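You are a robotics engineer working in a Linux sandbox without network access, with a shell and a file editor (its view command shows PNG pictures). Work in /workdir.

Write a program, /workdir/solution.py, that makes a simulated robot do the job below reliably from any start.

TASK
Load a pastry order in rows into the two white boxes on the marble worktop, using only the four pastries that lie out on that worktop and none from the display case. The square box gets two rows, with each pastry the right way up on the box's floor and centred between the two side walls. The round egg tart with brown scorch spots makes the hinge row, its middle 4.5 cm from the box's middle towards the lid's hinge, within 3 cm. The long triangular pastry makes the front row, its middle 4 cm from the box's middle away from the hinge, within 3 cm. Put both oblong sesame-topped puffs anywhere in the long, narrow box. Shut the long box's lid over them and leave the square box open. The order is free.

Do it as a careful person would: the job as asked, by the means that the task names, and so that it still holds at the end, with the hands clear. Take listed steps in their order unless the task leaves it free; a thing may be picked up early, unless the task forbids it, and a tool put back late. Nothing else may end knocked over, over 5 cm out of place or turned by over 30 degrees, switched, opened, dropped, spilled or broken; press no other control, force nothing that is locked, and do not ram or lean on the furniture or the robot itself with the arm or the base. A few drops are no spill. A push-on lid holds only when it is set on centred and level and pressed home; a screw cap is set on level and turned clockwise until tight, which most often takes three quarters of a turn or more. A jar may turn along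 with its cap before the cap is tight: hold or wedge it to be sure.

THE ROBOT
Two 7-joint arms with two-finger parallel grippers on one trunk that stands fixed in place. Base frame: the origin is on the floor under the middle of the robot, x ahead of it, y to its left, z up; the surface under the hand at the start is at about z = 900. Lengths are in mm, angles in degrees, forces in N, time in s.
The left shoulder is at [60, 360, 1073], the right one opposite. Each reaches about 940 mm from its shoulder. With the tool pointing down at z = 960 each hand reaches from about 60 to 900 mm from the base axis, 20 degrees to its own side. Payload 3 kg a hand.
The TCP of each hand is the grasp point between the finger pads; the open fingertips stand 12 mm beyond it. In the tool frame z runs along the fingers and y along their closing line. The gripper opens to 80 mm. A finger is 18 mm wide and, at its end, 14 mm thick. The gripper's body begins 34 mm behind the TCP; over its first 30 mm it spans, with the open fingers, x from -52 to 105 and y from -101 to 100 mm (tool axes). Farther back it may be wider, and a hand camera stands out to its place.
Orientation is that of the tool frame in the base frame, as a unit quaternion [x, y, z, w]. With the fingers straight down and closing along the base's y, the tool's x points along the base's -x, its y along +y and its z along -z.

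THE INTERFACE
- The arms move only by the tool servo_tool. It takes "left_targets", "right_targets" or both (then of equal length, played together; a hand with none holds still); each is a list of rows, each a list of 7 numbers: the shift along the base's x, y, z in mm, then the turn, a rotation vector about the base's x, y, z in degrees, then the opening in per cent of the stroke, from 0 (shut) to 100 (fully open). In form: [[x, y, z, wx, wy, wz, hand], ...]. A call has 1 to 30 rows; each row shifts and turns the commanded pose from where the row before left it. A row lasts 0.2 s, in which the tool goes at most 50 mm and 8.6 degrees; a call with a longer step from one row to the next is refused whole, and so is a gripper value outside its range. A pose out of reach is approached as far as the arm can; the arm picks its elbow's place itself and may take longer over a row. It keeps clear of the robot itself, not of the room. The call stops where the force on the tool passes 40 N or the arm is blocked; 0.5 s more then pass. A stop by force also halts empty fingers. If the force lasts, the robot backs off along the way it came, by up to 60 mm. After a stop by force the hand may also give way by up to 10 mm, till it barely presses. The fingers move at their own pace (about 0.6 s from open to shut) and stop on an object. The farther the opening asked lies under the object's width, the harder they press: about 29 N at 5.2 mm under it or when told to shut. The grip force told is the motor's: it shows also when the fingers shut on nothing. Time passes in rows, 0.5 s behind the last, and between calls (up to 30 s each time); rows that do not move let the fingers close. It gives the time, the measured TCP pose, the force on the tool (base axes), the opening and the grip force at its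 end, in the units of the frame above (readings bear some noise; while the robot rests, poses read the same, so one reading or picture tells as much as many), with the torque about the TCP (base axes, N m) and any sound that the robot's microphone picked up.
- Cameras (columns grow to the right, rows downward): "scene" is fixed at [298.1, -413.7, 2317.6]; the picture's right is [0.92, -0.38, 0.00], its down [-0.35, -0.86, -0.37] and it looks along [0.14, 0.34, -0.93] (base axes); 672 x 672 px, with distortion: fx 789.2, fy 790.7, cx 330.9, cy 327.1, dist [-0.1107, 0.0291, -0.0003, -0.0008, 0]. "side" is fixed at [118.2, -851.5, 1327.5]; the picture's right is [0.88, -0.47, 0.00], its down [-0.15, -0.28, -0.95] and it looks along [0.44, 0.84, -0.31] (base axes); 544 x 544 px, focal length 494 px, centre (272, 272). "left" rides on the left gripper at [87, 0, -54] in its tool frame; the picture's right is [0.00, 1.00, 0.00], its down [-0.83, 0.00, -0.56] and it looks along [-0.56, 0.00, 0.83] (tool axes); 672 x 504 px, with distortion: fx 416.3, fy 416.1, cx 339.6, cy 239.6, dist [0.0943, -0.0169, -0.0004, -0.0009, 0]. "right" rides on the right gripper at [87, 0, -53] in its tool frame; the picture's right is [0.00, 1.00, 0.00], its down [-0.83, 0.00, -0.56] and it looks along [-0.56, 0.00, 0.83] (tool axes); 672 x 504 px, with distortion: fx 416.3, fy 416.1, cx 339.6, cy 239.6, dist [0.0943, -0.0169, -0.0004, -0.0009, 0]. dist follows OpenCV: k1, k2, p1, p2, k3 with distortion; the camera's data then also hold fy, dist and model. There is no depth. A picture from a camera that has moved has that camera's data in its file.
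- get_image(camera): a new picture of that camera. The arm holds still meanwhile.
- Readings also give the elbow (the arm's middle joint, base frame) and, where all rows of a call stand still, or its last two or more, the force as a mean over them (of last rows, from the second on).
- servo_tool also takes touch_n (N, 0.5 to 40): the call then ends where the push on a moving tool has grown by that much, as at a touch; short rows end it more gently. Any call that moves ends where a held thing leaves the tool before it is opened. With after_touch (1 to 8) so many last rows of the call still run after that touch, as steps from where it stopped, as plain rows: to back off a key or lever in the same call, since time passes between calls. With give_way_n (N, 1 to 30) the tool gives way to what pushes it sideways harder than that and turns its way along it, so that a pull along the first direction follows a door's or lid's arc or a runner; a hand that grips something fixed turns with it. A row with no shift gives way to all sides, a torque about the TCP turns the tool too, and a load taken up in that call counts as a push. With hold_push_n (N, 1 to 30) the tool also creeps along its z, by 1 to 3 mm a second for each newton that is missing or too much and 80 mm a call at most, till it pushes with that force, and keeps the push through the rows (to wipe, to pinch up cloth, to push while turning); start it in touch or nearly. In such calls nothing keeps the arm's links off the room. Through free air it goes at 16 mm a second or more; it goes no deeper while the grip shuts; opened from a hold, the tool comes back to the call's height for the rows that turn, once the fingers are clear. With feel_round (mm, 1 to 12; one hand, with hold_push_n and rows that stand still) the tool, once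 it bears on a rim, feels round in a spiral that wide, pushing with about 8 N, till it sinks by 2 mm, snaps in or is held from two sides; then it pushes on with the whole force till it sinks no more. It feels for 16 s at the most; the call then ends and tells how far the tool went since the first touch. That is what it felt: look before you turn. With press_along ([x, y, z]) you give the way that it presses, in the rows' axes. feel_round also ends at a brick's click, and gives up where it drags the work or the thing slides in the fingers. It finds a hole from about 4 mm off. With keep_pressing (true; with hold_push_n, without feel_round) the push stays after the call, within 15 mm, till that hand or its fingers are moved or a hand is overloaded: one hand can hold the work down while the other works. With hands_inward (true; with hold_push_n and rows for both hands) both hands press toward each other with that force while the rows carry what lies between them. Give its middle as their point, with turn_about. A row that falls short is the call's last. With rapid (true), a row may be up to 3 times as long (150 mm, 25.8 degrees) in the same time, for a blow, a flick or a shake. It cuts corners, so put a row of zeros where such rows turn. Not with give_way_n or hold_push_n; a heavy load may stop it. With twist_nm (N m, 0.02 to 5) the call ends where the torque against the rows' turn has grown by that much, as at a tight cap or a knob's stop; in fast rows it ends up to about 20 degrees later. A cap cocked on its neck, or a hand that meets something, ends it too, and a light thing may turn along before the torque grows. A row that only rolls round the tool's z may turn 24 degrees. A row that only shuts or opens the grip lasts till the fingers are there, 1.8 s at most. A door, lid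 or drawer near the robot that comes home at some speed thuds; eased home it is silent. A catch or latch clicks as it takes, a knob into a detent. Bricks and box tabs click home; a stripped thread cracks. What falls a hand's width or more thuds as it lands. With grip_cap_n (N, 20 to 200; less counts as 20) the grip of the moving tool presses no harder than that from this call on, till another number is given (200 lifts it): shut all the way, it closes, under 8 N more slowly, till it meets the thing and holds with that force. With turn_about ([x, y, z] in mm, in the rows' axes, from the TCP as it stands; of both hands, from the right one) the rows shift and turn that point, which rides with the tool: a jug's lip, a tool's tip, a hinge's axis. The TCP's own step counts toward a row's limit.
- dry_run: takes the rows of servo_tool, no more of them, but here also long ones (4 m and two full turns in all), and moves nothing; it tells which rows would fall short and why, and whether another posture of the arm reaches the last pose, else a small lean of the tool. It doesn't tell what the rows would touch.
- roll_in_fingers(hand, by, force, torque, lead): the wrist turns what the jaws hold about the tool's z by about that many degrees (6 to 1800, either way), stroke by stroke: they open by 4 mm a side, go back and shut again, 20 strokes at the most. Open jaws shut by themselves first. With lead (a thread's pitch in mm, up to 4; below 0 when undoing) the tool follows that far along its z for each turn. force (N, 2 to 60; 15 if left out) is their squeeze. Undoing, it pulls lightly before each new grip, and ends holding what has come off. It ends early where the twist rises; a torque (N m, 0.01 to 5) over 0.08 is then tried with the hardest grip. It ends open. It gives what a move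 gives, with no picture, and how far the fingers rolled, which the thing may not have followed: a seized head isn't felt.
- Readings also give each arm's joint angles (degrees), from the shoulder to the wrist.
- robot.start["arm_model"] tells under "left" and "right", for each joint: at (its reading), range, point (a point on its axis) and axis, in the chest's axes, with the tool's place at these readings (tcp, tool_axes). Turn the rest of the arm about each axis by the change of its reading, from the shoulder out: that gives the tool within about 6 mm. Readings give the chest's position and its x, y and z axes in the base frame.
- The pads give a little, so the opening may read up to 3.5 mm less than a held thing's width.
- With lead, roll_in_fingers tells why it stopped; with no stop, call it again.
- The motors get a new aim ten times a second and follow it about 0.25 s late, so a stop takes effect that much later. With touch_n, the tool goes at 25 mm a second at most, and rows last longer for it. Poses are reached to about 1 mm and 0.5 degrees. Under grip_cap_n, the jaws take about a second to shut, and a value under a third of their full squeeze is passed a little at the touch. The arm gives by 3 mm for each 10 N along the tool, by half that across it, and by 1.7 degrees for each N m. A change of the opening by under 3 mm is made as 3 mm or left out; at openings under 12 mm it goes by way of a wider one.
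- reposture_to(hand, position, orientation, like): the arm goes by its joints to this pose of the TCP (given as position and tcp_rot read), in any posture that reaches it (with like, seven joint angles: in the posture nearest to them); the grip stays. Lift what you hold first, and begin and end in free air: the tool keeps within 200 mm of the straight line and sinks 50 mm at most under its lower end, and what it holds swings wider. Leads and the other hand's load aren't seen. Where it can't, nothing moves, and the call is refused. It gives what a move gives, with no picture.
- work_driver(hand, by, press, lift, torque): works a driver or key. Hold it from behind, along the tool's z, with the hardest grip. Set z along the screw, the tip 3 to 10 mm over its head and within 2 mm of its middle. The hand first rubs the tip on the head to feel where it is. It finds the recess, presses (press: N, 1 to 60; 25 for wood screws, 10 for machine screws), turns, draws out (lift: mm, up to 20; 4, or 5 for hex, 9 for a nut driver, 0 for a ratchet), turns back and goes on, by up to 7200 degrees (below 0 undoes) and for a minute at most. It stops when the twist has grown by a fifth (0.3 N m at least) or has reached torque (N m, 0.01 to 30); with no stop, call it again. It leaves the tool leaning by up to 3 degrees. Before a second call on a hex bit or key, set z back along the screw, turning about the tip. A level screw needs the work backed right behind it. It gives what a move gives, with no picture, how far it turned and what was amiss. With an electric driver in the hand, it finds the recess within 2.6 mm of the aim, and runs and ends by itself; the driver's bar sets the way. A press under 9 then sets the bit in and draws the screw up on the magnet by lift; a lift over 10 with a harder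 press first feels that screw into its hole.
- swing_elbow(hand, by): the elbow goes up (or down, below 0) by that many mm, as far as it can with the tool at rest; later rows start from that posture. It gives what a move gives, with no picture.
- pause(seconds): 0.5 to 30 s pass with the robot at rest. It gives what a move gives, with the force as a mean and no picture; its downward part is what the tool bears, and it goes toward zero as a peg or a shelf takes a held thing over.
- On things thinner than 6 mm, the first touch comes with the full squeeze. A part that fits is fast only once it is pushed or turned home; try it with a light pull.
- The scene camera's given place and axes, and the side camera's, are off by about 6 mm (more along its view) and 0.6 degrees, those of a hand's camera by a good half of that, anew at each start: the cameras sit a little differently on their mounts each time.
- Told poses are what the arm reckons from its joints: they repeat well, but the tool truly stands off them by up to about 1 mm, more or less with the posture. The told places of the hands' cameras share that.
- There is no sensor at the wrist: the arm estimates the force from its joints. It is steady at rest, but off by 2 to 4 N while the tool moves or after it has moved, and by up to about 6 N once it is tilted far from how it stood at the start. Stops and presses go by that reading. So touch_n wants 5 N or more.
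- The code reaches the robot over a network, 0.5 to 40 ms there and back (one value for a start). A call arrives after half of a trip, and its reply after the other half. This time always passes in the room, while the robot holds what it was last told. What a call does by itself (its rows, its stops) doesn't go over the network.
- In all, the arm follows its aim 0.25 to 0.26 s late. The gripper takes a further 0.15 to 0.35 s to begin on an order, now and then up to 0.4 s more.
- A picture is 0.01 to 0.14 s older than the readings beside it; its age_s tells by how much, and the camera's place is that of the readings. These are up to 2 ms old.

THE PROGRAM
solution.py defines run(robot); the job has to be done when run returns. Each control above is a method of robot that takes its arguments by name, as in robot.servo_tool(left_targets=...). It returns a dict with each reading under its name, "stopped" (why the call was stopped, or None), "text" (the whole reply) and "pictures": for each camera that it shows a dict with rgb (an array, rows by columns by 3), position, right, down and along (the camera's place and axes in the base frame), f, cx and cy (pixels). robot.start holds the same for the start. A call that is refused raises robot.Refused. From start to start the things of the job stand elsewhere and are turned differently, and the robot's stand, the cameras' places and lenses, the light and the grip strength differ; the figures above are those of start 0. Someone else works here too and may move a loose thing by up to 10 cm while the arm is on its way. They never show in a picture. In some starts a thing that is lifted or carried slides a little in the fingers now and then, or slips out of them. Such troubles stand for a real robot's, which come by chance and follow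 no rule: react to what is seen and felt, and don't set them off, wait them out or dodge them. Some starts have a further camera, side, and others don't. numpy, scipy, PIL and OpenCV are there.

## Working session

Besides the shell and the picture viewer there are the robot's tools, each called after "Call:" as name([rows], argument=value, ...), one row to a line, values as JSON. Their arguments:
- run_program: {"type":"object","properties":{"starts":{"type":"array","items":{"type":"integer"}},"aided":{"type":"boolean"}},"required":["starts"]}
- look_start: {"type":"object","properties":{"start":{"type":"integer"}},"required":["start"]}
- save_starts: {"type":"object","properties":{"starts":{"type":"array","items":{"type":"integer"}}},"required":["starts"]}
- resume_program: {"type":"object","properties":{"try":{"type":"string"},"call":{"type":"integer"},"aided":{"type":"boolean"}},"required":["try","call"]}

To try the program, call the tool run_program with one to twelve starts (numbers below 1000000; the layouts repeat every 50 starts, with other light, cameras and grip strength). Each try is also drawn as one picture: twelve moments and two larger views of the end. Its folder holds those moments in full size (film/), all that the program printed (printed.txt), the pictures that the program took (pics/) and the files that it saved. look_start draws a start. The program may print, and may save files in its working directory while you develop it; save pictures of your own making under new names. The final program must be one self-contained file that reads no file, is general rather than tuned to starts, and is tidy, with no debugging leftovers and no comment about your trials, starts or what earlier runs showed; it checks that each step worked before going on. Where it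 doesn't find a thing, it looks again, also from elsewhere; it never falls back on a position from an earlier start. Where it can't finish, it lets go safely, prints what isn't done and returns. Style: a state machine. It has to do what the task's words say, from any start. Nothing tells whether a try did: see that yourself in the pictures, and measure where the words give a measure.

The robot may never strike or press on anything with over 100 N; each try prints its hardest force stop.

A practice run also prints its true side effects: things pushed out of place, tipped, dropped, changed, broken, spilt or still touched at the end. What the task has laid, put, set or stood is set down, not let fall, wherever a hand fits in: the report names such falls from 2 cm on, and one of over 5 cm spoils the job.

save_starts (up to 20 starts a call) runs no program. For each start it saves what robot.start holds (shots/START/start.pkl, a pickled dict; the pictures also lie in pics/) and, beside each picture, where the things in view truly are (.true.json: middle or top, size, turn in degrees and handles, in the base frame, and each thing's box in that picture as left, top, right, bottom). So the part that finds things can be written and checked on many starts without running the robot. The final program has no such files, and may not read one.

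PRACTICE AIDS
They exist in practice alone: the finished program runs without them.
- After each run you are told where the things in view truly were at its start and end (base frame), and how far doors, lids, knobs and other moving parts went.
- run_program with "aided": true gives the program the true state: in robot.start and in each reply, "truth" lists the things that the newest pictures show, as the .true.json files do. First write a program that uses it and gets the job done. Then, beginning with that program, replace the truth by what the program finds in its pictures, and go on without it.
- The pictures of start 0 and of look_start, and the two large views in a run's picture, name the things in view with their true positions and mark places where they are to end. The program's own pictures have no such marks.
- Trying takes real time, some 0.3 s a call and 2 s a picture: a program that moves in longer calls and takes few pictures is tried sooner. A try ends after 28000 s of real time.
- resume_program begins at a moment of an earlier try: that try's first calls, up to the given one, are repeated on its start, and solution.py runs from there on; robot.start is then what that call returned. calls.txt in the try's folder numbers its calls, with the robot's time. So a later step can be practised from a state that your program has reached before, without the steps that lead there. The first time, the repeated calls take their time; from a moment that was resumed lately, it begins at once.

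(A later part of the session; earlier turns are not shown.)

```bash
cd /workdir && grep -A5 ^GRIP runs/018_start11/out.txt | head -6 | cut -c1-130; grep -v '^    [>~]\|^[A-Z]* call' runs/018_start22/out.txt | sed 's/\.0//g; s/  */ /g' | cut -c1-170 | tail -n +2 | head -90
```

```text
GRIP call 23 t=28
    >24 r [410, -245, 934, 119, -13, 0] off 0.6 0.3 el 2 F [0.8 0.  0.9] gap 50.2 sq 0.0
    >27 r [410, -245, 944, 119, -13, 0] off 0.9 0.3 el 2 F [ 1.1 -0.2 -2.7] gap 45.6 sq 0.1
    STOP stopped in row 7 (right hand): the force on the tool changed
    >30 r [410, -245, 920, 119, -13, 0] off 21.2 0.3 el 3 F [ 0.4  0.3 -0.7] gap 41.8 sq 0.0
RELEASE call 30 t=38
 move sesame puff boxed right (-13, 0) cost 0.5 10.1 [ 471. -216. 12.] -> [ 622.6 -324.9 4. ] cpu 6
 sight #20 ses True 0.85 [ 469.5 -215.6 12.3] err [-1.5 0.4 0.3] z 919 tilt 0
 sight #22 ses True 12 [ 470. -215.5 11.6] err [-1. 0.5 -0.4] z 919 tilt 0
 STOP stopped in row 9 (right hand): the force on the tool changed
 sight #39 ses True 0.91 [ 470.2 -214.4 12.7] err [-0.8 0.6 0.7] z 919 tilt 0
 move sesame puff boxed right (-13, 0) cost 0.5 10.1 [ 470.2 -214.4 12.7] -> [ 622.6 -324.9 4. ] cpu 6
 sight #44 ses True 0.86 [ 469.2 -215. 12.3] err [-1.8 0. 0.3] z 919 tilt 0
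 sight #46 ses True 12 [ 470.1 -214.5 11.3] err [-0.9 0.5 -0.7] z 919 tilt 0
 STOP stopped in row 20 (right hand): the force on the tool change
 sight #63 ses True 0.90 [ 471.2 -214.4 12.7] err [-0.8 0.6 0.7] z 919 tilt 0
 move sesame puff boxed right (-13, 0) cost 0.5 10.1 [ 471.2 -214.4 12.7] -> [ 622.6 -324.9 4. ] cpu 6
 sight #68 ses True 0.90 [ 470.6 -214.6 12.1] err [-1.4 0.4 0.1] z 919 tilt 0
 sight #70 ses True 15 [ 471.9 -214.6 11.1] err [-0.1 0.4 -0.9] z 919 tilt 0
 STOP stopped in row 11 (right hand): the force on the tool change
 sight #87 ses True 0.92 [ 471.7 -213.5 12.7] err [-1.3 0.5 0.7] z 919 tilt 0
 move sesame puff boxed right (-13, 0) cost 0.5 10.1 [ 471.7 -213.5 12.7] -> [ 622.6 -324.9 4. ] cpu 6
 sight #92 ses True 0.90 [ 470.8 -213.6 12.1] err [-2.2 0.4 0.1] z 919 tilt 0
 sight #94 ses True 0.98 [ 471.1 -213.8 11.1] err [-1.9 0.2 -0.9] z 919 tilt 0
 STOP stopped in row 12 (right hand): the force on the tool change
 sight #111 ses True 0.91 [ 472. -212.7 12.9] err [-1. 0.3 0.9] z 919 tilt 0
 move sesame puff boxed right (-13, 0) cost 0.5 10.1 [ 472. -212.7 12.9] -> [ 622.6 -324.9 4. ] cpu 6
 sight #116 ses True 0.89 [ 471.3 -213. 11.8] err [-1.7 0. -0.2] z 919 tilt 0
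 sight #118 ses True 15 [ 472.4 -212.8 10.8] err [-0.6 0.2 -1.2] z 919 tilt 0
 track #129 True 0.97 z 935 tilt 0 err [-1.3 0.5 -0.6] z 934 tilt 0
 track #131 True 0.94 z 987 tilt 1 err [-0.5 -0.3 -1. ] z 986 tilt 0
SET_DOWN call 134 t=185
 track #135 True 0.89 z 995 tilt 1 err [-0.2 0.9 -0.2] z 994 tilt 0
 truth [('sesame', [624, -326, 994], 4, 1), ('long p', [677, -283, 1008], 98, None), ('long p', [620, -288, 926], -86, 0)]
 truth [('sesame', [623, -326, 923], 4, 0), ('long p', [677, -283, 1008], 98, None), ('long p', [620, -288, 926], -86, 0)]
 sight #151 ses True 0.73 [ 622.8 -324.1 4.8] err [-0.2 1.9 0.8] z 923 tilt 0
 move sesame puff boxed right (-13, 0) cost 2.4 10.1 [ 508. -115. 29.] -> [ 617.4 -251.1 4. ] cpu 3
 sight #160 ses True 0.87 [ 504.5 -114.5 29.4] err [-3.5 0.5 0.4] z 919 tilt 0
 sight #162 ses True 0.86 [ 505.8 -113.7 29.4] err [-2.2 1.3 0.4] z 919 tilt 0
 track #173 True 0.96 z 934 tilt 0 err [-1.8 -0.4 -0.2] z 934 tilt 0
 track #175 True 0.95 z 986 tilt 0 err [-1.7 -0.7 -1. ] z 987 tilt 0
SET_DOWN call 178 t=240
 track #179 True 0.93 z 991 tilt 0 err [-1.7 1. -0.4] z 991 tilt 0
 truth [('sesame', [619, -252, 991], 4, 0), ('sesame', [623, -326, 923], 4, 0), ('long p', [677, -283, 1008], 98, None), ('long p', [620, -288, 926], -86, 0)]
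 truth [('sesame', [619, -252, 923], 4, 0), ('sesame', [623, -326, 923], 4, 0), ('long p', [677, -283, 1008], 98, None), ('long p', [620, -287, 926], -86, 0)]
 sight #195 ses True 0.53 [ 617.5 -249.5 3.4] err [-1.5 2.5 -0.6] z 923 tilt 0
 box #207 long box 0.44 [ 620.5 -286.4 -86.4] lid 98 changed [ 0.5 1.6 -0.4] err [ 0.5 0.6 -0.4] z 901 tilt 0 [98]
 truth [('sesame', [619, -252, 923], 4, 0), ('sesame', [623, -326, 923], 4, 0), ('long p', [677, -283, 1008], 98, None), ('long p', [620, -287, 926], -86, 0)]
 truth [('sesame', [619, -252, 923], 4, 0), ('sesame', [623, -326, 923], 4, 0), ('long p', [675, -284, 1009], 95.6, None), ('long p', [620, -287, 926], -86, 0)]
 truth [('sesame', [619, -252, 923], 4, 0), ('sesame', [623, -326, 923], 4, 0), ('long p', [667, -284, 1009], 87.6, None), ('long p', [620, -287, 926], -86, 0)]
 truth [('sesame', [619, -252, 923], 4, 0), ('sesame', [623, -326, 923], 4, 0), ('long p', [657, -285, 1007], 77.2, None), ('long p', [620, -287, 926], -86, 0)]
 truth [('sesame', [619, -252, 923], 4, 0), ('sesame', [623, -326, 923], 4, 0), ('long p', [648, -285, 1004], 67.5, None), ('long p', [620, -287, 926], -86, 0)]
 truth [('sesame', [619, -252, 923], 4, 0), ('sesame', [623, -326, 923], 4, 0), ('long p', [640, -286, 1000], 57.6, None), ('long p', [620, -287, 926], -86, 0)]
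 truth [('sesame', [619, -252, 923], 4, 0), ('sesame', [623, -326, 923], 4, 0), ('long p', [632, -287, 994], 47.6, None), ('long p', [620, -287, 926], -86, 0)]
 truth [('sesame', [619, -252, 923], 4, 0), ('sesame', [623, -326, 923], 4, 0), ('long p', [626, -287, 987], 38.5, None), ('long p', [620, -287, 926], -86, 0)]
 truth [('sesame', [619, -252, 923], 4, 0), ('sesame', [623, -326, 923], 4, 0), ('long p', [621, -287, 978], 27.9, None), ('long p', [620, -287, 926], -86, 0)]
 truth [('sesame', [619, -252, 923], 4, 0), ('sesame', [623, -326, 923], 4, 0), ('long p', [617, -288, 970], 18.6, None), ('long p', [620, -287, 926], -86, 0)]
 truth [('sesame', [619, -252, 923], 4, 0), ('sesame', [623, -326, 923], 4, 0), ('long p', [615, -288, 961], 8.9, None), ('long p', [620, -287, 926], -86, 0)]
 SOUND ['heard: thud']
 truth [('sesame', [619, -252, 923], 4, 0), ('sesame', [623, -326, 923], 4, 0), ('long p', [614, -288, 952], -0, None), ('long p', [620, -287, 926], -86, 0)]
 box #250 long box 0.25 [ 623.8 -285. -86.4] lid 0 changed [3.4 1.4 0. ] err [ 3.8 2. -0.4] z 901 tilt 0 [-0]
 move triangular pastry boxed left (0, 0) cost 0.5 4.7 [417. 488. -86.] -> [564.7 66.5 193. ] cpu 1
 sight #260 tri True 0.76 [416.8 491. -85.9] err [-0.2 3. 0.1] z 918 tilt 0
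 sight #262 tri True 0.73 [417. 491.5 -85.9] err [0. 3.5 0.1] z 918 tilt 0
 track #269 True 0.95 z 934 tilt 0 err [-0.2 3.3 0.1] z 934 tilt 0
 track #271 True 0.94 z 988 tilt 0 err [-0.6 3.7 0.1] z 988 tilt 0
SET_DOWN call 280 t=369
 track #281 True 0.70 z 991 tilt 0 err [-2.8 -0.5 0.4] z 992 tilt 0
 truth [('curry ', [568, 68, 991], 13, 0), ('four-t', [560, 87, 925], 13, 0)]
 truth [('curry ', [568, 68, 922], 13, 1), ('four-t', [560, 87, 925], 13, 0)]
 sight #294 tri True 0.57 [567.5 68.3 372.3] err [ 0.5 0.3 -0.7] z 922 tilt 0
 move triangular pastry PUSH right (0, 0) cost 0.7 0.1 [567.5 68.3 372.3] -> [569.4 46.1 373. ] cpu 0
 sight #311 tri True 0.43 [564. 70.8 372.5] err [-3. 2.8 -0.5] z 922 tilt 0
 sight #313 tri True 0.39 [563.1 73.1 373.1] err [-3.9 5.1 0.1] z 922 tilt 0
 truth [('curry ', [575, 46, 922], 14, 0), ('four-t', [560, 87, 925], 13, 0)]
 truth [('curry ', [575, 46, 922], 14, 0), ('four-t', [560, 87, 925], 13, 0)]
 sight #326 tri True 0.48 [578.5 47. 373.1] err [ 3.5 1. -0.9] z 922 tilt 0
 move egg tart boxed left (0, 0) cost 0.4 10.3 [618. 450. 24.] -> [552.1 121.1 103. ] cpu 2
 sight #339 egg True 0.94 [616.9 451.3 24. ] err [-1.1 1.3 0. ] z 915 tilt 0
 sight #341 egg True 0.89 [617. 450.9 24. ] err [-1. 0.9 0. ] z 915 tilt 0
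 STOP stopped in row 2 (left hand): the held thing left the tool; 
 track #349 True 0.99 z 932 tilt 0 err [-1.1 0.8 0. ] z 931 tilt 0
 track #351 True 0.99 z 985 tilt 0 err [-1.1 1.2 0. ] z 985 tilt 0
SET_DOWN call 360 t=474
 track #361 True 0.93 z 986 tilt 0 err [-0.3 -0. 0. ] z 986 tilt 0
 truth [('portug', [552, 121, 986], 148, 0), ('curry ', [575, 46, 922], 14, 0), ('four-t', [560, 87, 925], 13, 0), ('four-t', [530, 215, 1038], 115, None)]
 truth [('portug', [553, 121, 919], 148, 0), ('curry ', [575, 46, 922], 14, 0), ('four-t', [560, 87, 925], 13, 0), ('four-t', [530, 215, 1038], 115, None)]
 sight #374 egg True 0.54 [551.3 123.2 103. ] err [-0.7 2.2 0. ] z 919 tilt 0
 box #385 square box 0.47 [559.8 87.6 13.3] lid 115 changed [-0.2 0.6 0.3] err [-0.2 0.6 0.3] z 901 tilt 0 [115]
```

View /workdir/runs/018_start22/film.png

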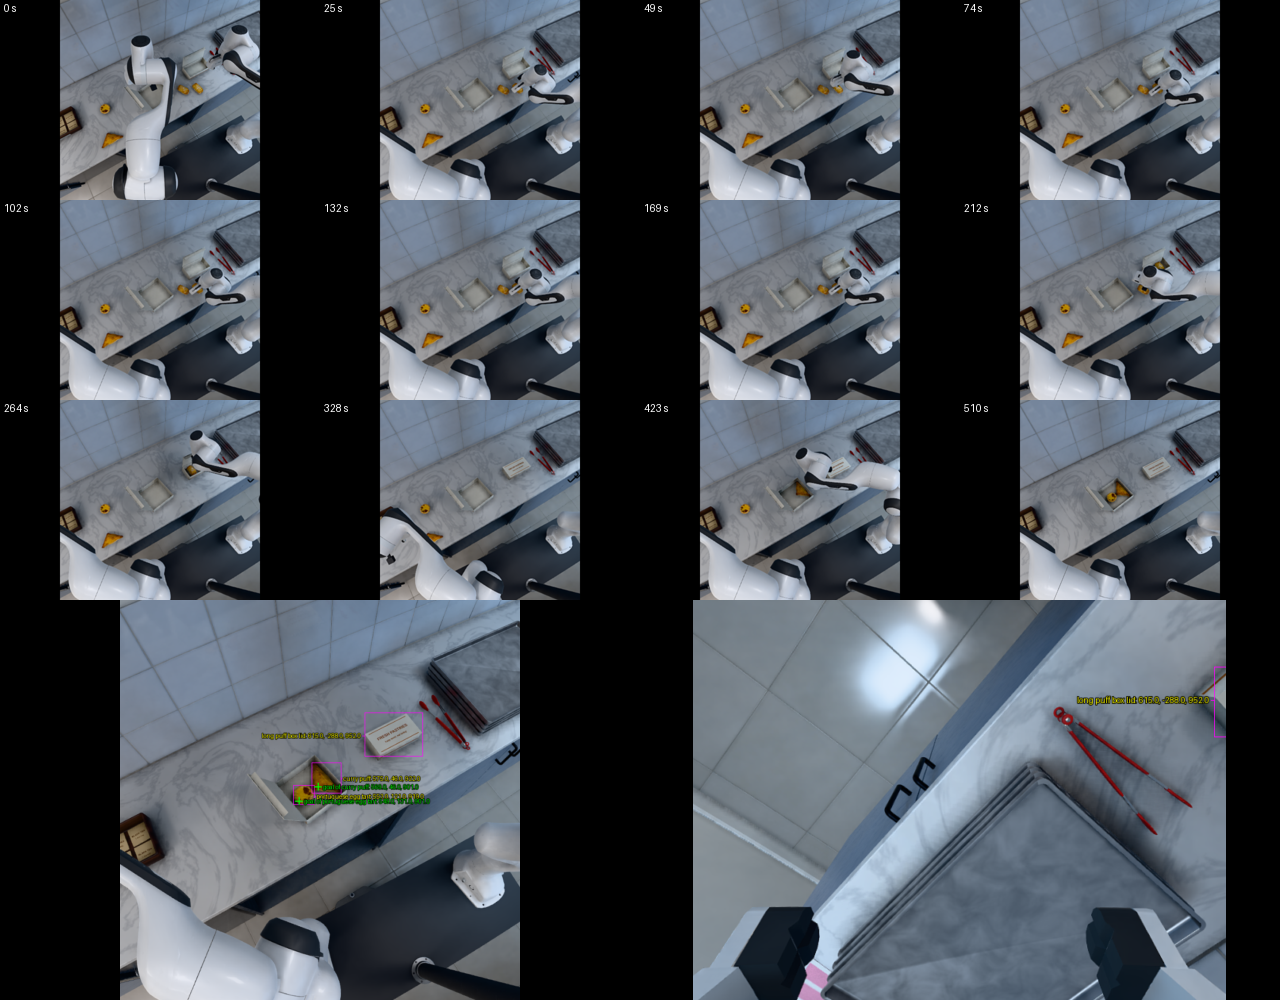

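```bash
cd /workdir && wc -l src/*.py && cat src/a_base.py src/b_view.py src/c_box.py
```

```text
   85 src/a_base.py
  148 src/b_view.py
  126 src/c_box.py
  120 src/d_pastry.py
  206 src/e_arm.py
  350 src/f_plan.py
  309 src/g_job.py
 1344 total
"""Load a pastry order into two boxes and shut the long one.

Lengths are in mm, angles in degrees, forces in N; places are in the robot's base frame.
"""
import itertools
import math
from collections import Counter
from dataclasses import dataclass
from enum import Enum, auto
from functools import cached_property

import cv2
import numpy as np
from scipy.sparse.csgraph import dijkstra
from scipy.spatial import KDTree
from scipy.spatial.transform import Rotation

HANDS = ("left", "right")
TABLE = 900.0
UP = np.array([0.0, 0.0, 1.0])


class Trouble(Exception):
    """A step did not work out."""


# ---------------------------------------------------------------- geometry

def heading(yaw):
    return np.array([math.cos(math.radians(yaw)), math.sin(math.radians(yaw)), 0.0])


def bearing(vector):
    return math.degrees(math.atan2(vector[1], vector[0]))


def wrap(angle, period=360.0):
    return (angle + period / 2) % period - period / 2


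def norm(vectors):
    return np.linalg.norm(vectors, axis=-1)


def spin(axis, angles):
    """Rotation matrices about a unit axis, one for each angle."""
    x, y, z = axis
    k = np.array([[0, -z, y], [z, 0, -x], [-y, x, 0]], float)
    a = np.radians(angles)[..., None, None]
    return np.eye(3) + np.sin(a) * k + (1 - np.cos(a)) * (k @ k)


def placed(points, places):
    """Points of a thing that stands on the worktop, for each of its places (x, y, yaw)."""
    places = np.asarray(places, float)
    origin = places[..., None, :3] * [1, 1, 0] + TABLE * UP
    return points @ spin(UP, -places[..., 2]) + origin


def dotted(corners, spacing):
    """Evenly spaced points along a polyline, and its direction at each of them."""
    points, directions = [], []
    corners = np.asarray(corners, float)
    for a, b in zip(corners, corners[1:]):
        count = max(1, round(norm(b - a) / spacing))
        points += [a + (b - a) * (i + 0.5) / count for i in range(count)]
        directions += [(b - a) / norm(b - a)] * count
    return np.array(points), np.array(directions)


def climb(score, start, steps, levels):
    """Local maximum of a score that rates many parameter rows at once, by ever finer steps."""
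    best, steps = np.array(start, float), np.array(steps, float)
    moves = np.array(list(itertools.product((0, -1, 1), repeat=len(best))))
    for _ in range(levels):
        for _ in range(12):
            values = score(best + moves * steps)
            winner = int(values.argmax())
            best = best + moves[winner] * steps
            if winner == 0:
                break
        steps /= 2
    return best, float(values[winner])


# ---------------------------------------------------------------- pictures

# Outline of one dark finger pad as the hand's camera sees it (tool frame, jaws fully open).
PAD = np.array([(9, -49.8, 8.7), (9, -39.0, 8.3), (0, -39.5, 9.4), (-4, -39.4, 8.2),
                (-9, -40.7, 5.3), (-6, -39.5, -1.8), (-9, -40.8, -6.5), (-9, -49.3, -6.7),
                (9, -49.0, -7.0), (9, -50.1, -6.7), (9, -49.8, 8.7)])


def sample(image, pixels):
    """Bilinear readings of an image; zero outside it."""
    flat = pixels.reshape(-1, 2)
    grid = np.zeros((-(-len(flat) // 512) * 512, 2), np.float32)
    grid[:len(flat)] = flat
    values = cv2.remap(image, grid.reshape(-1, 512, 2), None, cv2.INTER_LINEAR)
    return values.reshape(len(grid), -1)[:len(flat)].reshape(pixels.shape[:-1] + image.shape[2:])


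def disc(radius):
    return cv2.getStructuringElement(cv2.MORPH_ELLIPSE, (2 * radius + 1,) * 2)


def outlines(mask):
    return cv2.findContours(mask, cv2.RETR_EXTERNAL, cv2.CHAIN_APPROX_NONE)[0]


class View:
    """A picture from a hand's camera, with the pose and opening that the hand had."""

    def __init__(self, picture, tcp, axes, gap, mount):
        self.rgb = picture["rgb"]
        self.tcp, self.axes, self.gap, self.mount = tcp, axes, gap, mount
        self.told = np.array(picture["position"], float)
        self.frame = np.array([picture["right"], picture["down"], picture["along"]], float)
        self.focal = np.array([picture["f"], picture.get("fy", picture["f"])], float)
        self.centre = np.array([picture["cx"], picture["cy"]], float)
        self.dist = np.array(picture.get("dist", [0] * 5), float)
        self.shade = np.log(self.rgb.astype(np.float32).mean(2) + 12)
        self.slopes = {}

    @property
    def eye(self):
        return self.told + self.axes @ self.mount

    def pixel(self, points):
        x, y, depth = np.moveaxis((points - self.eye) @ self.frame.T, -1, 0)
        depth = np.maximum(depth, 1e-3)
        x, y = x / depth, y / depth
        k1, k2, p1, p2, k3 = self.dist
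        r = np.minimum(x * x + y * y, 2.0)
        gain = 1 + r * (k1 + r * (k2 + r * k3)) + np.clip(2 * (p1 * y + p2 * x), -0.1, 0.1)
        return np.stack([x * gain + p2 * r, y * gain + p1 * r], -1) * self.focal + self.centre

    def ground(self, pixels, z):
        """Where the pixels' rays meet the level z."""
        flat = (np.asarray(pixels, float).reshape(-1, 1, 2) - self.centre) / self.focal
        rays = cv2.undistortPoints(flat, np.eye(3), self.dist)[:, 0] @ self.frame[:2] + self.frame[2]
        return self.eye + rays * ((z - self.eye[2]) / np.minimum(rays[:, 2], -1e-3))[:, None]

    @cached_property
    def free(self):
        """Mask of the pixels that show the room: neither a finger nor the picture's border."""
        free = np.zeros(self.shade.shape, np.uint8)
        free[3:-3, 3:-3] = 1
        for side, slab in itertools.product((-1, 1), (((-1, 16, 11), (-1, 16, -9)), ((3, 16, -6), (16, 28, -26)))):
            corners = [(x, side * (self.gap / 2 + y), z) for *ys, z in slab for y in ys for x in (-11, 11)]
            outline = self.pixel(np.array(corners) @ self.axes.T + self.tcp)
            cv2.fillConvexPoly(free, cv2.convexHull(outline.astype(np.int32)), 0)
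        return free

    @cached_property
    def tint(self):
        """Log red, green and blue, each relative to the grey of the worktop."""
        log = np.log(cv2.GaussianBlur(self.rgb.astype(np.float32), (0, 0), 0.8) + 12)
        grey = (np.ptp(log, axis=2) < 0.45) & (self.free > 0)
        return np.moveaxis(log - (np.median(log[grey], axis=0) if grey.any() else np.median(log)), -1, 0)

    @cached_property
    def red(self):
        red, green, blue = self.tint
        return ((red - green > 0.45) & (green - blue < 0.22 * (red - blue))).astype(np.uint8)

    @cached_property
    def dark(self):
        """Mask of the larger dark or brown things."""
        red, green, blue = self.tint
        mask = (((green < -1.0) | (red - blue > 0.45)) & (self.baked == 0)).astype(np.uint8)
        return cv2.morphologyEx(cv2.morphologyEx(mask, cv2.MORPH_OPEN, disc(3)), cv2.MORPH_CLOSE, disc(20))

    @cached_property
    def pale(self):
        """Mask of where white card may be: well away from all that is dark or red."""
        return 1 - cv2.dilate(self.dark | self.red, disc(4))

    @cached_property
    def baked(self):
        """Mask of pastry: golden patches, grown into their paler and browner rims."""
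        red, green, blue = self.tint
        warm = (red - blue > 0.33) & (self.red == 0) & self.free
        mask = (green - blue > 0.7) & (green > -1.0) & warm
        mask = cv2.morphologyEx(cv2.morphologyEx(mask, cv2.MORPH_CLOSE, disc(3)), cv2.MORPH_OPEN, disc(3))
        for _ in range(int(np.clip(7000 / max(self.eye[2] - TABLE, 1), 12, 70))):
            mask |= cv2.dilate(mask, disc(1)) & warm
        mask = cv2.morphologyEx(mask, cv2.MORPH_CLOSE, disc(2))
        return cv2.drawContours(mask, outlines(mask), -1, 1, -1)

    def shows(self, mask, points):
        return sample(mask, np.round(self.pixel(points))) > 0

    def detail(self, blur):
        """The pattern on the pastry at this scale, less its shading."""
        mask = self.baked.astype(np.float32)
        fine, broad = (cv2.GaussianBlur(self.shade * mask, (0, 0), b) / (cv2.GaussianBlur(mask, (0, 0), b) + 1e-4)
                       for b in (blur, 3 * blur))
        return np.tanh((fine - broad) / 0.08) * mask

    def slope(self, blur):
        """Gradient of the log brightness, scaled so that a step reads as its height."""
        if blur not in self.slopes:
            soft = cv2.GaussianBlur(self.shade, (0, 0), blur)
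            self.slopes[blur] = np.dstack(np.gradient(soft)[::-1]) * np.float32(2.5 * math.hypot(blur, 1))
        return self.slopes[blur]

    def edge(self, points, directions, blur):
        """The points' pixels, and the step in brightness across and along their lines."""
        pixels = self.pixel(points)
        way = self.pixel(points + directions * 0.2) - pixels
        way /= norm(way)[..., None] + 1e-9
        slope = sample(self.slope(blur), pixels)
        return pixels, slope[..., 0] * way[..., 1] - slope[..., 1] * way[..., 0], (slope * way).sum(-1)


def calibrate(views):
    """How far the camera sits off its told place, from where the finger pads appear."""
    def score(shifts, blur):
        total = 0
        for view in views:
            points, ways = dotted(PAD + [0, 40 - view.gap / 2, 0], blur)
            points = np.vstack([points, points * [1, -1, 1]]) - shifts[:, None] + view.mount
            ways = np.vstack([ways, ways * [-1, 1, -1]])
            _, across, _ = view.edge(points @ view.axes.T + view.tcp, ways @ view.axes.T, blur)
            total = total + np.tanh(across / 1.2).mean(1) / len(views)
        return total

    grid = np.array(list(itertools.product(np.arange(-14, 14.1, 2), repeat=3)))
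    start, _ = climb(lambda s: score(s, 4.0), grid[score(grid, 4.0).argmax()], [1] * 3, 2)
    return climb(lambda s: score(s, 1.0), start, [0.5] * 3, 4)


# ---------------------------------------------------------------- boxes

class Box:
    """A card box with a hinged lid. In its own frame x runs along the hinge and y towards it."""

    def __init__(self, name, length, depth, height, lid):
        self.name, self.lid = name, lid
        self.half_length, self.half_depth, self.height = length / 2, depth / 2, height
        self.hinge = np.array([0, depth / 2, height + 1.0])
        self.place = None

    def at(self, x, y, z=0.0):
        return placed(np.array([[x, y, z]], float), self.place)[0]

    def local(self, points, place=None):
        x, y, yaw = self.place if place is None else place
        return (points - np.array([x, y, TABLE])) @ spin(UP, yaw)

    def panels(self, lid):
        """The four walls, the lid and its tuck flap, each as a corner and two sides."""
        x, y = np.array([self.half_length, 0, 0]), np.array([0, self.half_depth, 0])
        feet = [-x - y, x - y, x + y, y - x, -x - y]
        walls = [(a, b - a, UP * self.height) for a, b in zip(feet, feet[1:])]
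        out, inward = np.array([[0, -1, 0], [0, 0, -1]]) @ spin((1, 0, 0), lid)
        wide, narrow, depth = x + [4, 0, 0], x - [5, 0, 0], 2 * self.half_depth
        return walls + [(self.hinge - wide, 2 * wide, out * (depth + 4.5)),
                        (self.hinge - narrow + out * (depth - 3), 2 * narrow, inward * 20)]

    def skin(self, panels):
        """Points all over the panels, closer together along their edges."""
        points = []
        for corner, a, b in panels:
            points += [dotted([corner, corner + b, corner + a + b, corner + a], 6)[0], corner + b, corner + a + b]
            points += list(dotted([corner, corner + a], 12)[0][:, None] + dotted([0 * b, b], 12)[0])
        return placed(np.vstack(points), self.place)

    def covers(self, points, margin):
        """Which of the points lie over the box's floor, widened by a margin."""
        return (abs(self.local(points)[..., :2]) < np.add([self.half_length, self.half_depth], margin)).all(-1)

    def hides(self, points, eye, place=None, lid=None):
        """Which of the points the box hides from the eye."""
        points, eye = self.local(points, place), self.local(eye, place)
        rays, hidden = eye - points, np.zeros(len(points), bool)
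        for corner, a, b in self.panels(self.lid if lid is None else lid):
            normal = np.cross(a, b)
            t = (corner - points) @ normal / (rays @ normal + 1e-9)
            hit = points + rays * t[:, None] - corner
            inside = (abs(hit @ a / (a @ a) - 0.5) < 0.5) & (abs(hit @ b / (b @ b) - 0.5) < 0.5)
            hidden |= inside & (t * norm(rays) > 3) & (t < 1)
        return hidden

    def wire(self, lid, spacing):
        """Points on the box's edges, their directions, and how surely each shows in a picture."""
        lines = []
        for i, (o, a, b) in enumerate(self.panels(lid)):
            lines += [([o, o + b, o + a + b, o + a], 1.0)] if i > 3 else [([o + b, o + a + b], 1.0), ([o + a, o, o + b], 0.3)]
        parts = [(*dotted(line, spacing), weight) for line, weight in lines]
        return (np.vstack([p for p, _, _ in parts]), np.vstack([d for _, d, _ in parts]),
                np.concatenate([[w] * len(p) for p, _, w in parts]))

    def rater(self, views, place, lid, blur, others=()):
        """A function that tells, from 0 to 1, how well places near this one match the views."""
        points, ways, weights = self.wire(lid, 5 + 2 * blur)
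        world = placed(points, place)
        masks, count = [], 0.04 * len(views) * weights.sum()
        for view in views:
            seen = view.shows(view.free, world) & ~view.shows(view.baked, world)
            for hidden in [self.hides(world, view.eye, place, lid)] + [o.hides(world, view.eye) for o in others]:
                seen &= ~hidden
            count += weights[seen].sum()
            masks.append(seen & view.shows(view.pale, world))

        def rate(places):
            total = np.zeros(len(places))
            for view, seen in zip(views, masks):
                if seen.any():
                    _, across, along = view.edge(placed(points[seen], places), ways[seen] @ spin(UP, -places[:, 2]), blur)
                    total += edge_worth(across, along) @ weights[seen]
            return total / count
        return rate

    def fit(self, views, place, others=(), blurs=(4.0, 2.0, 0.8)):
        """The best matching place near the given one, and its rating."""
        for blur in blurs:
            place, rating = climb(self.rater(views, place, self.lid, blur, others), place,
                                  np.array([0.8, 0.8, 0.4]) * blur, 3)
        return place, rating

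    def search(self, views, low, high, others=(), pitch=3.0):
        """The best matching place between two corners of the worktop, and its rating."""
        xs, ys = np.arange(low[0], high[0], pitch), np.arange(low[1], high[1], pitch)
        rim = np.dstack([*np.meshgrid(xs, ys), np.full((len(ys), len(xs)), TABLE + self.height)])
        slopes = [np.array(view.edge(rim, heading(0), 1.5)[1:], np.float32) for view in views]
        crosses = [np.array(view.edge(rim, heading(90), 1.5)[1:], np.float32) for view in views]
        seen = [view.shows(view.free & view.pale, rim) for view in views]
        count = np.sum([view.shows(view.free, rim) for view in views], axis=0, dtype=np.float32) + 0.7

        def lines(yaw, half_length, half_apart):
            cos, sin, _ = heading(yaw).astype(np.float32)
            worth = sum(edge_worth(*(a * cos + b * sin)) * s for a, b, s in zip(slopes, crosses, seen)) / count
            size = math.ceil(math.hypot(half_length, half_apart) / pitch) + 2
            u, v = np.moveaxis((np.dstack(np.meshgrid(*[np.arange(-size, size + 1)] * 2)) * pitch) @ [[cos, -sin], [sin, cos]], -1, 0)
            kernel = np.float32((abs(u) < half_length) * np.exp(-((abs(v) - half_apart) / 3.5) ** 2))
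            return [cv2.filter2D(worth, -1, kernel * half / kernel.sum()) for half in (v > 0, v < 0)]

        peaks = []
        for yaw in range(0, 180, 4):
            sides = lines(yaw, self.half_length, self.half_depth) + lines(yaw + 90, self.half_depth, self.half_length)
            match = np.sqrt(np.maximum(sides, 0)).sum(0)
            rows, columns = np.nonzero((match == cv2.dilate(match, np.ones((9, 9)))) & (match > 0.6 * match.max()))
            peaks += [(match[r, c], xs[c], ys[r], yaw) for r, c in zip(rows, columns)]
        starts = []
        for _, *place in sorted(peaks, reverse=True)[:300]:
            if len(starts) < 10 and all(math.dist(place[:2], s[:2]) > 12 or abs(wrap(place[2] - s[2], 180)) > 9 for s in starts):
                starts.append(place)
        fits = [self.fit(views, np.add(s, [0, 0, turn]), others, (2.0, 0.8)) for s in starts for turn in (0, 180)]
        return max(fits, key=lambda fit: fit[1], default=(None, 0.0))


def edge_worth(across, along):
    """From 0 to 1: how much a change in brightness looks like an edge along the expected line."""
    step = np.maximum(abs(across) - 1.5 * abs(along) - 0.01, 0)
    return step / (step + 0.08)
```

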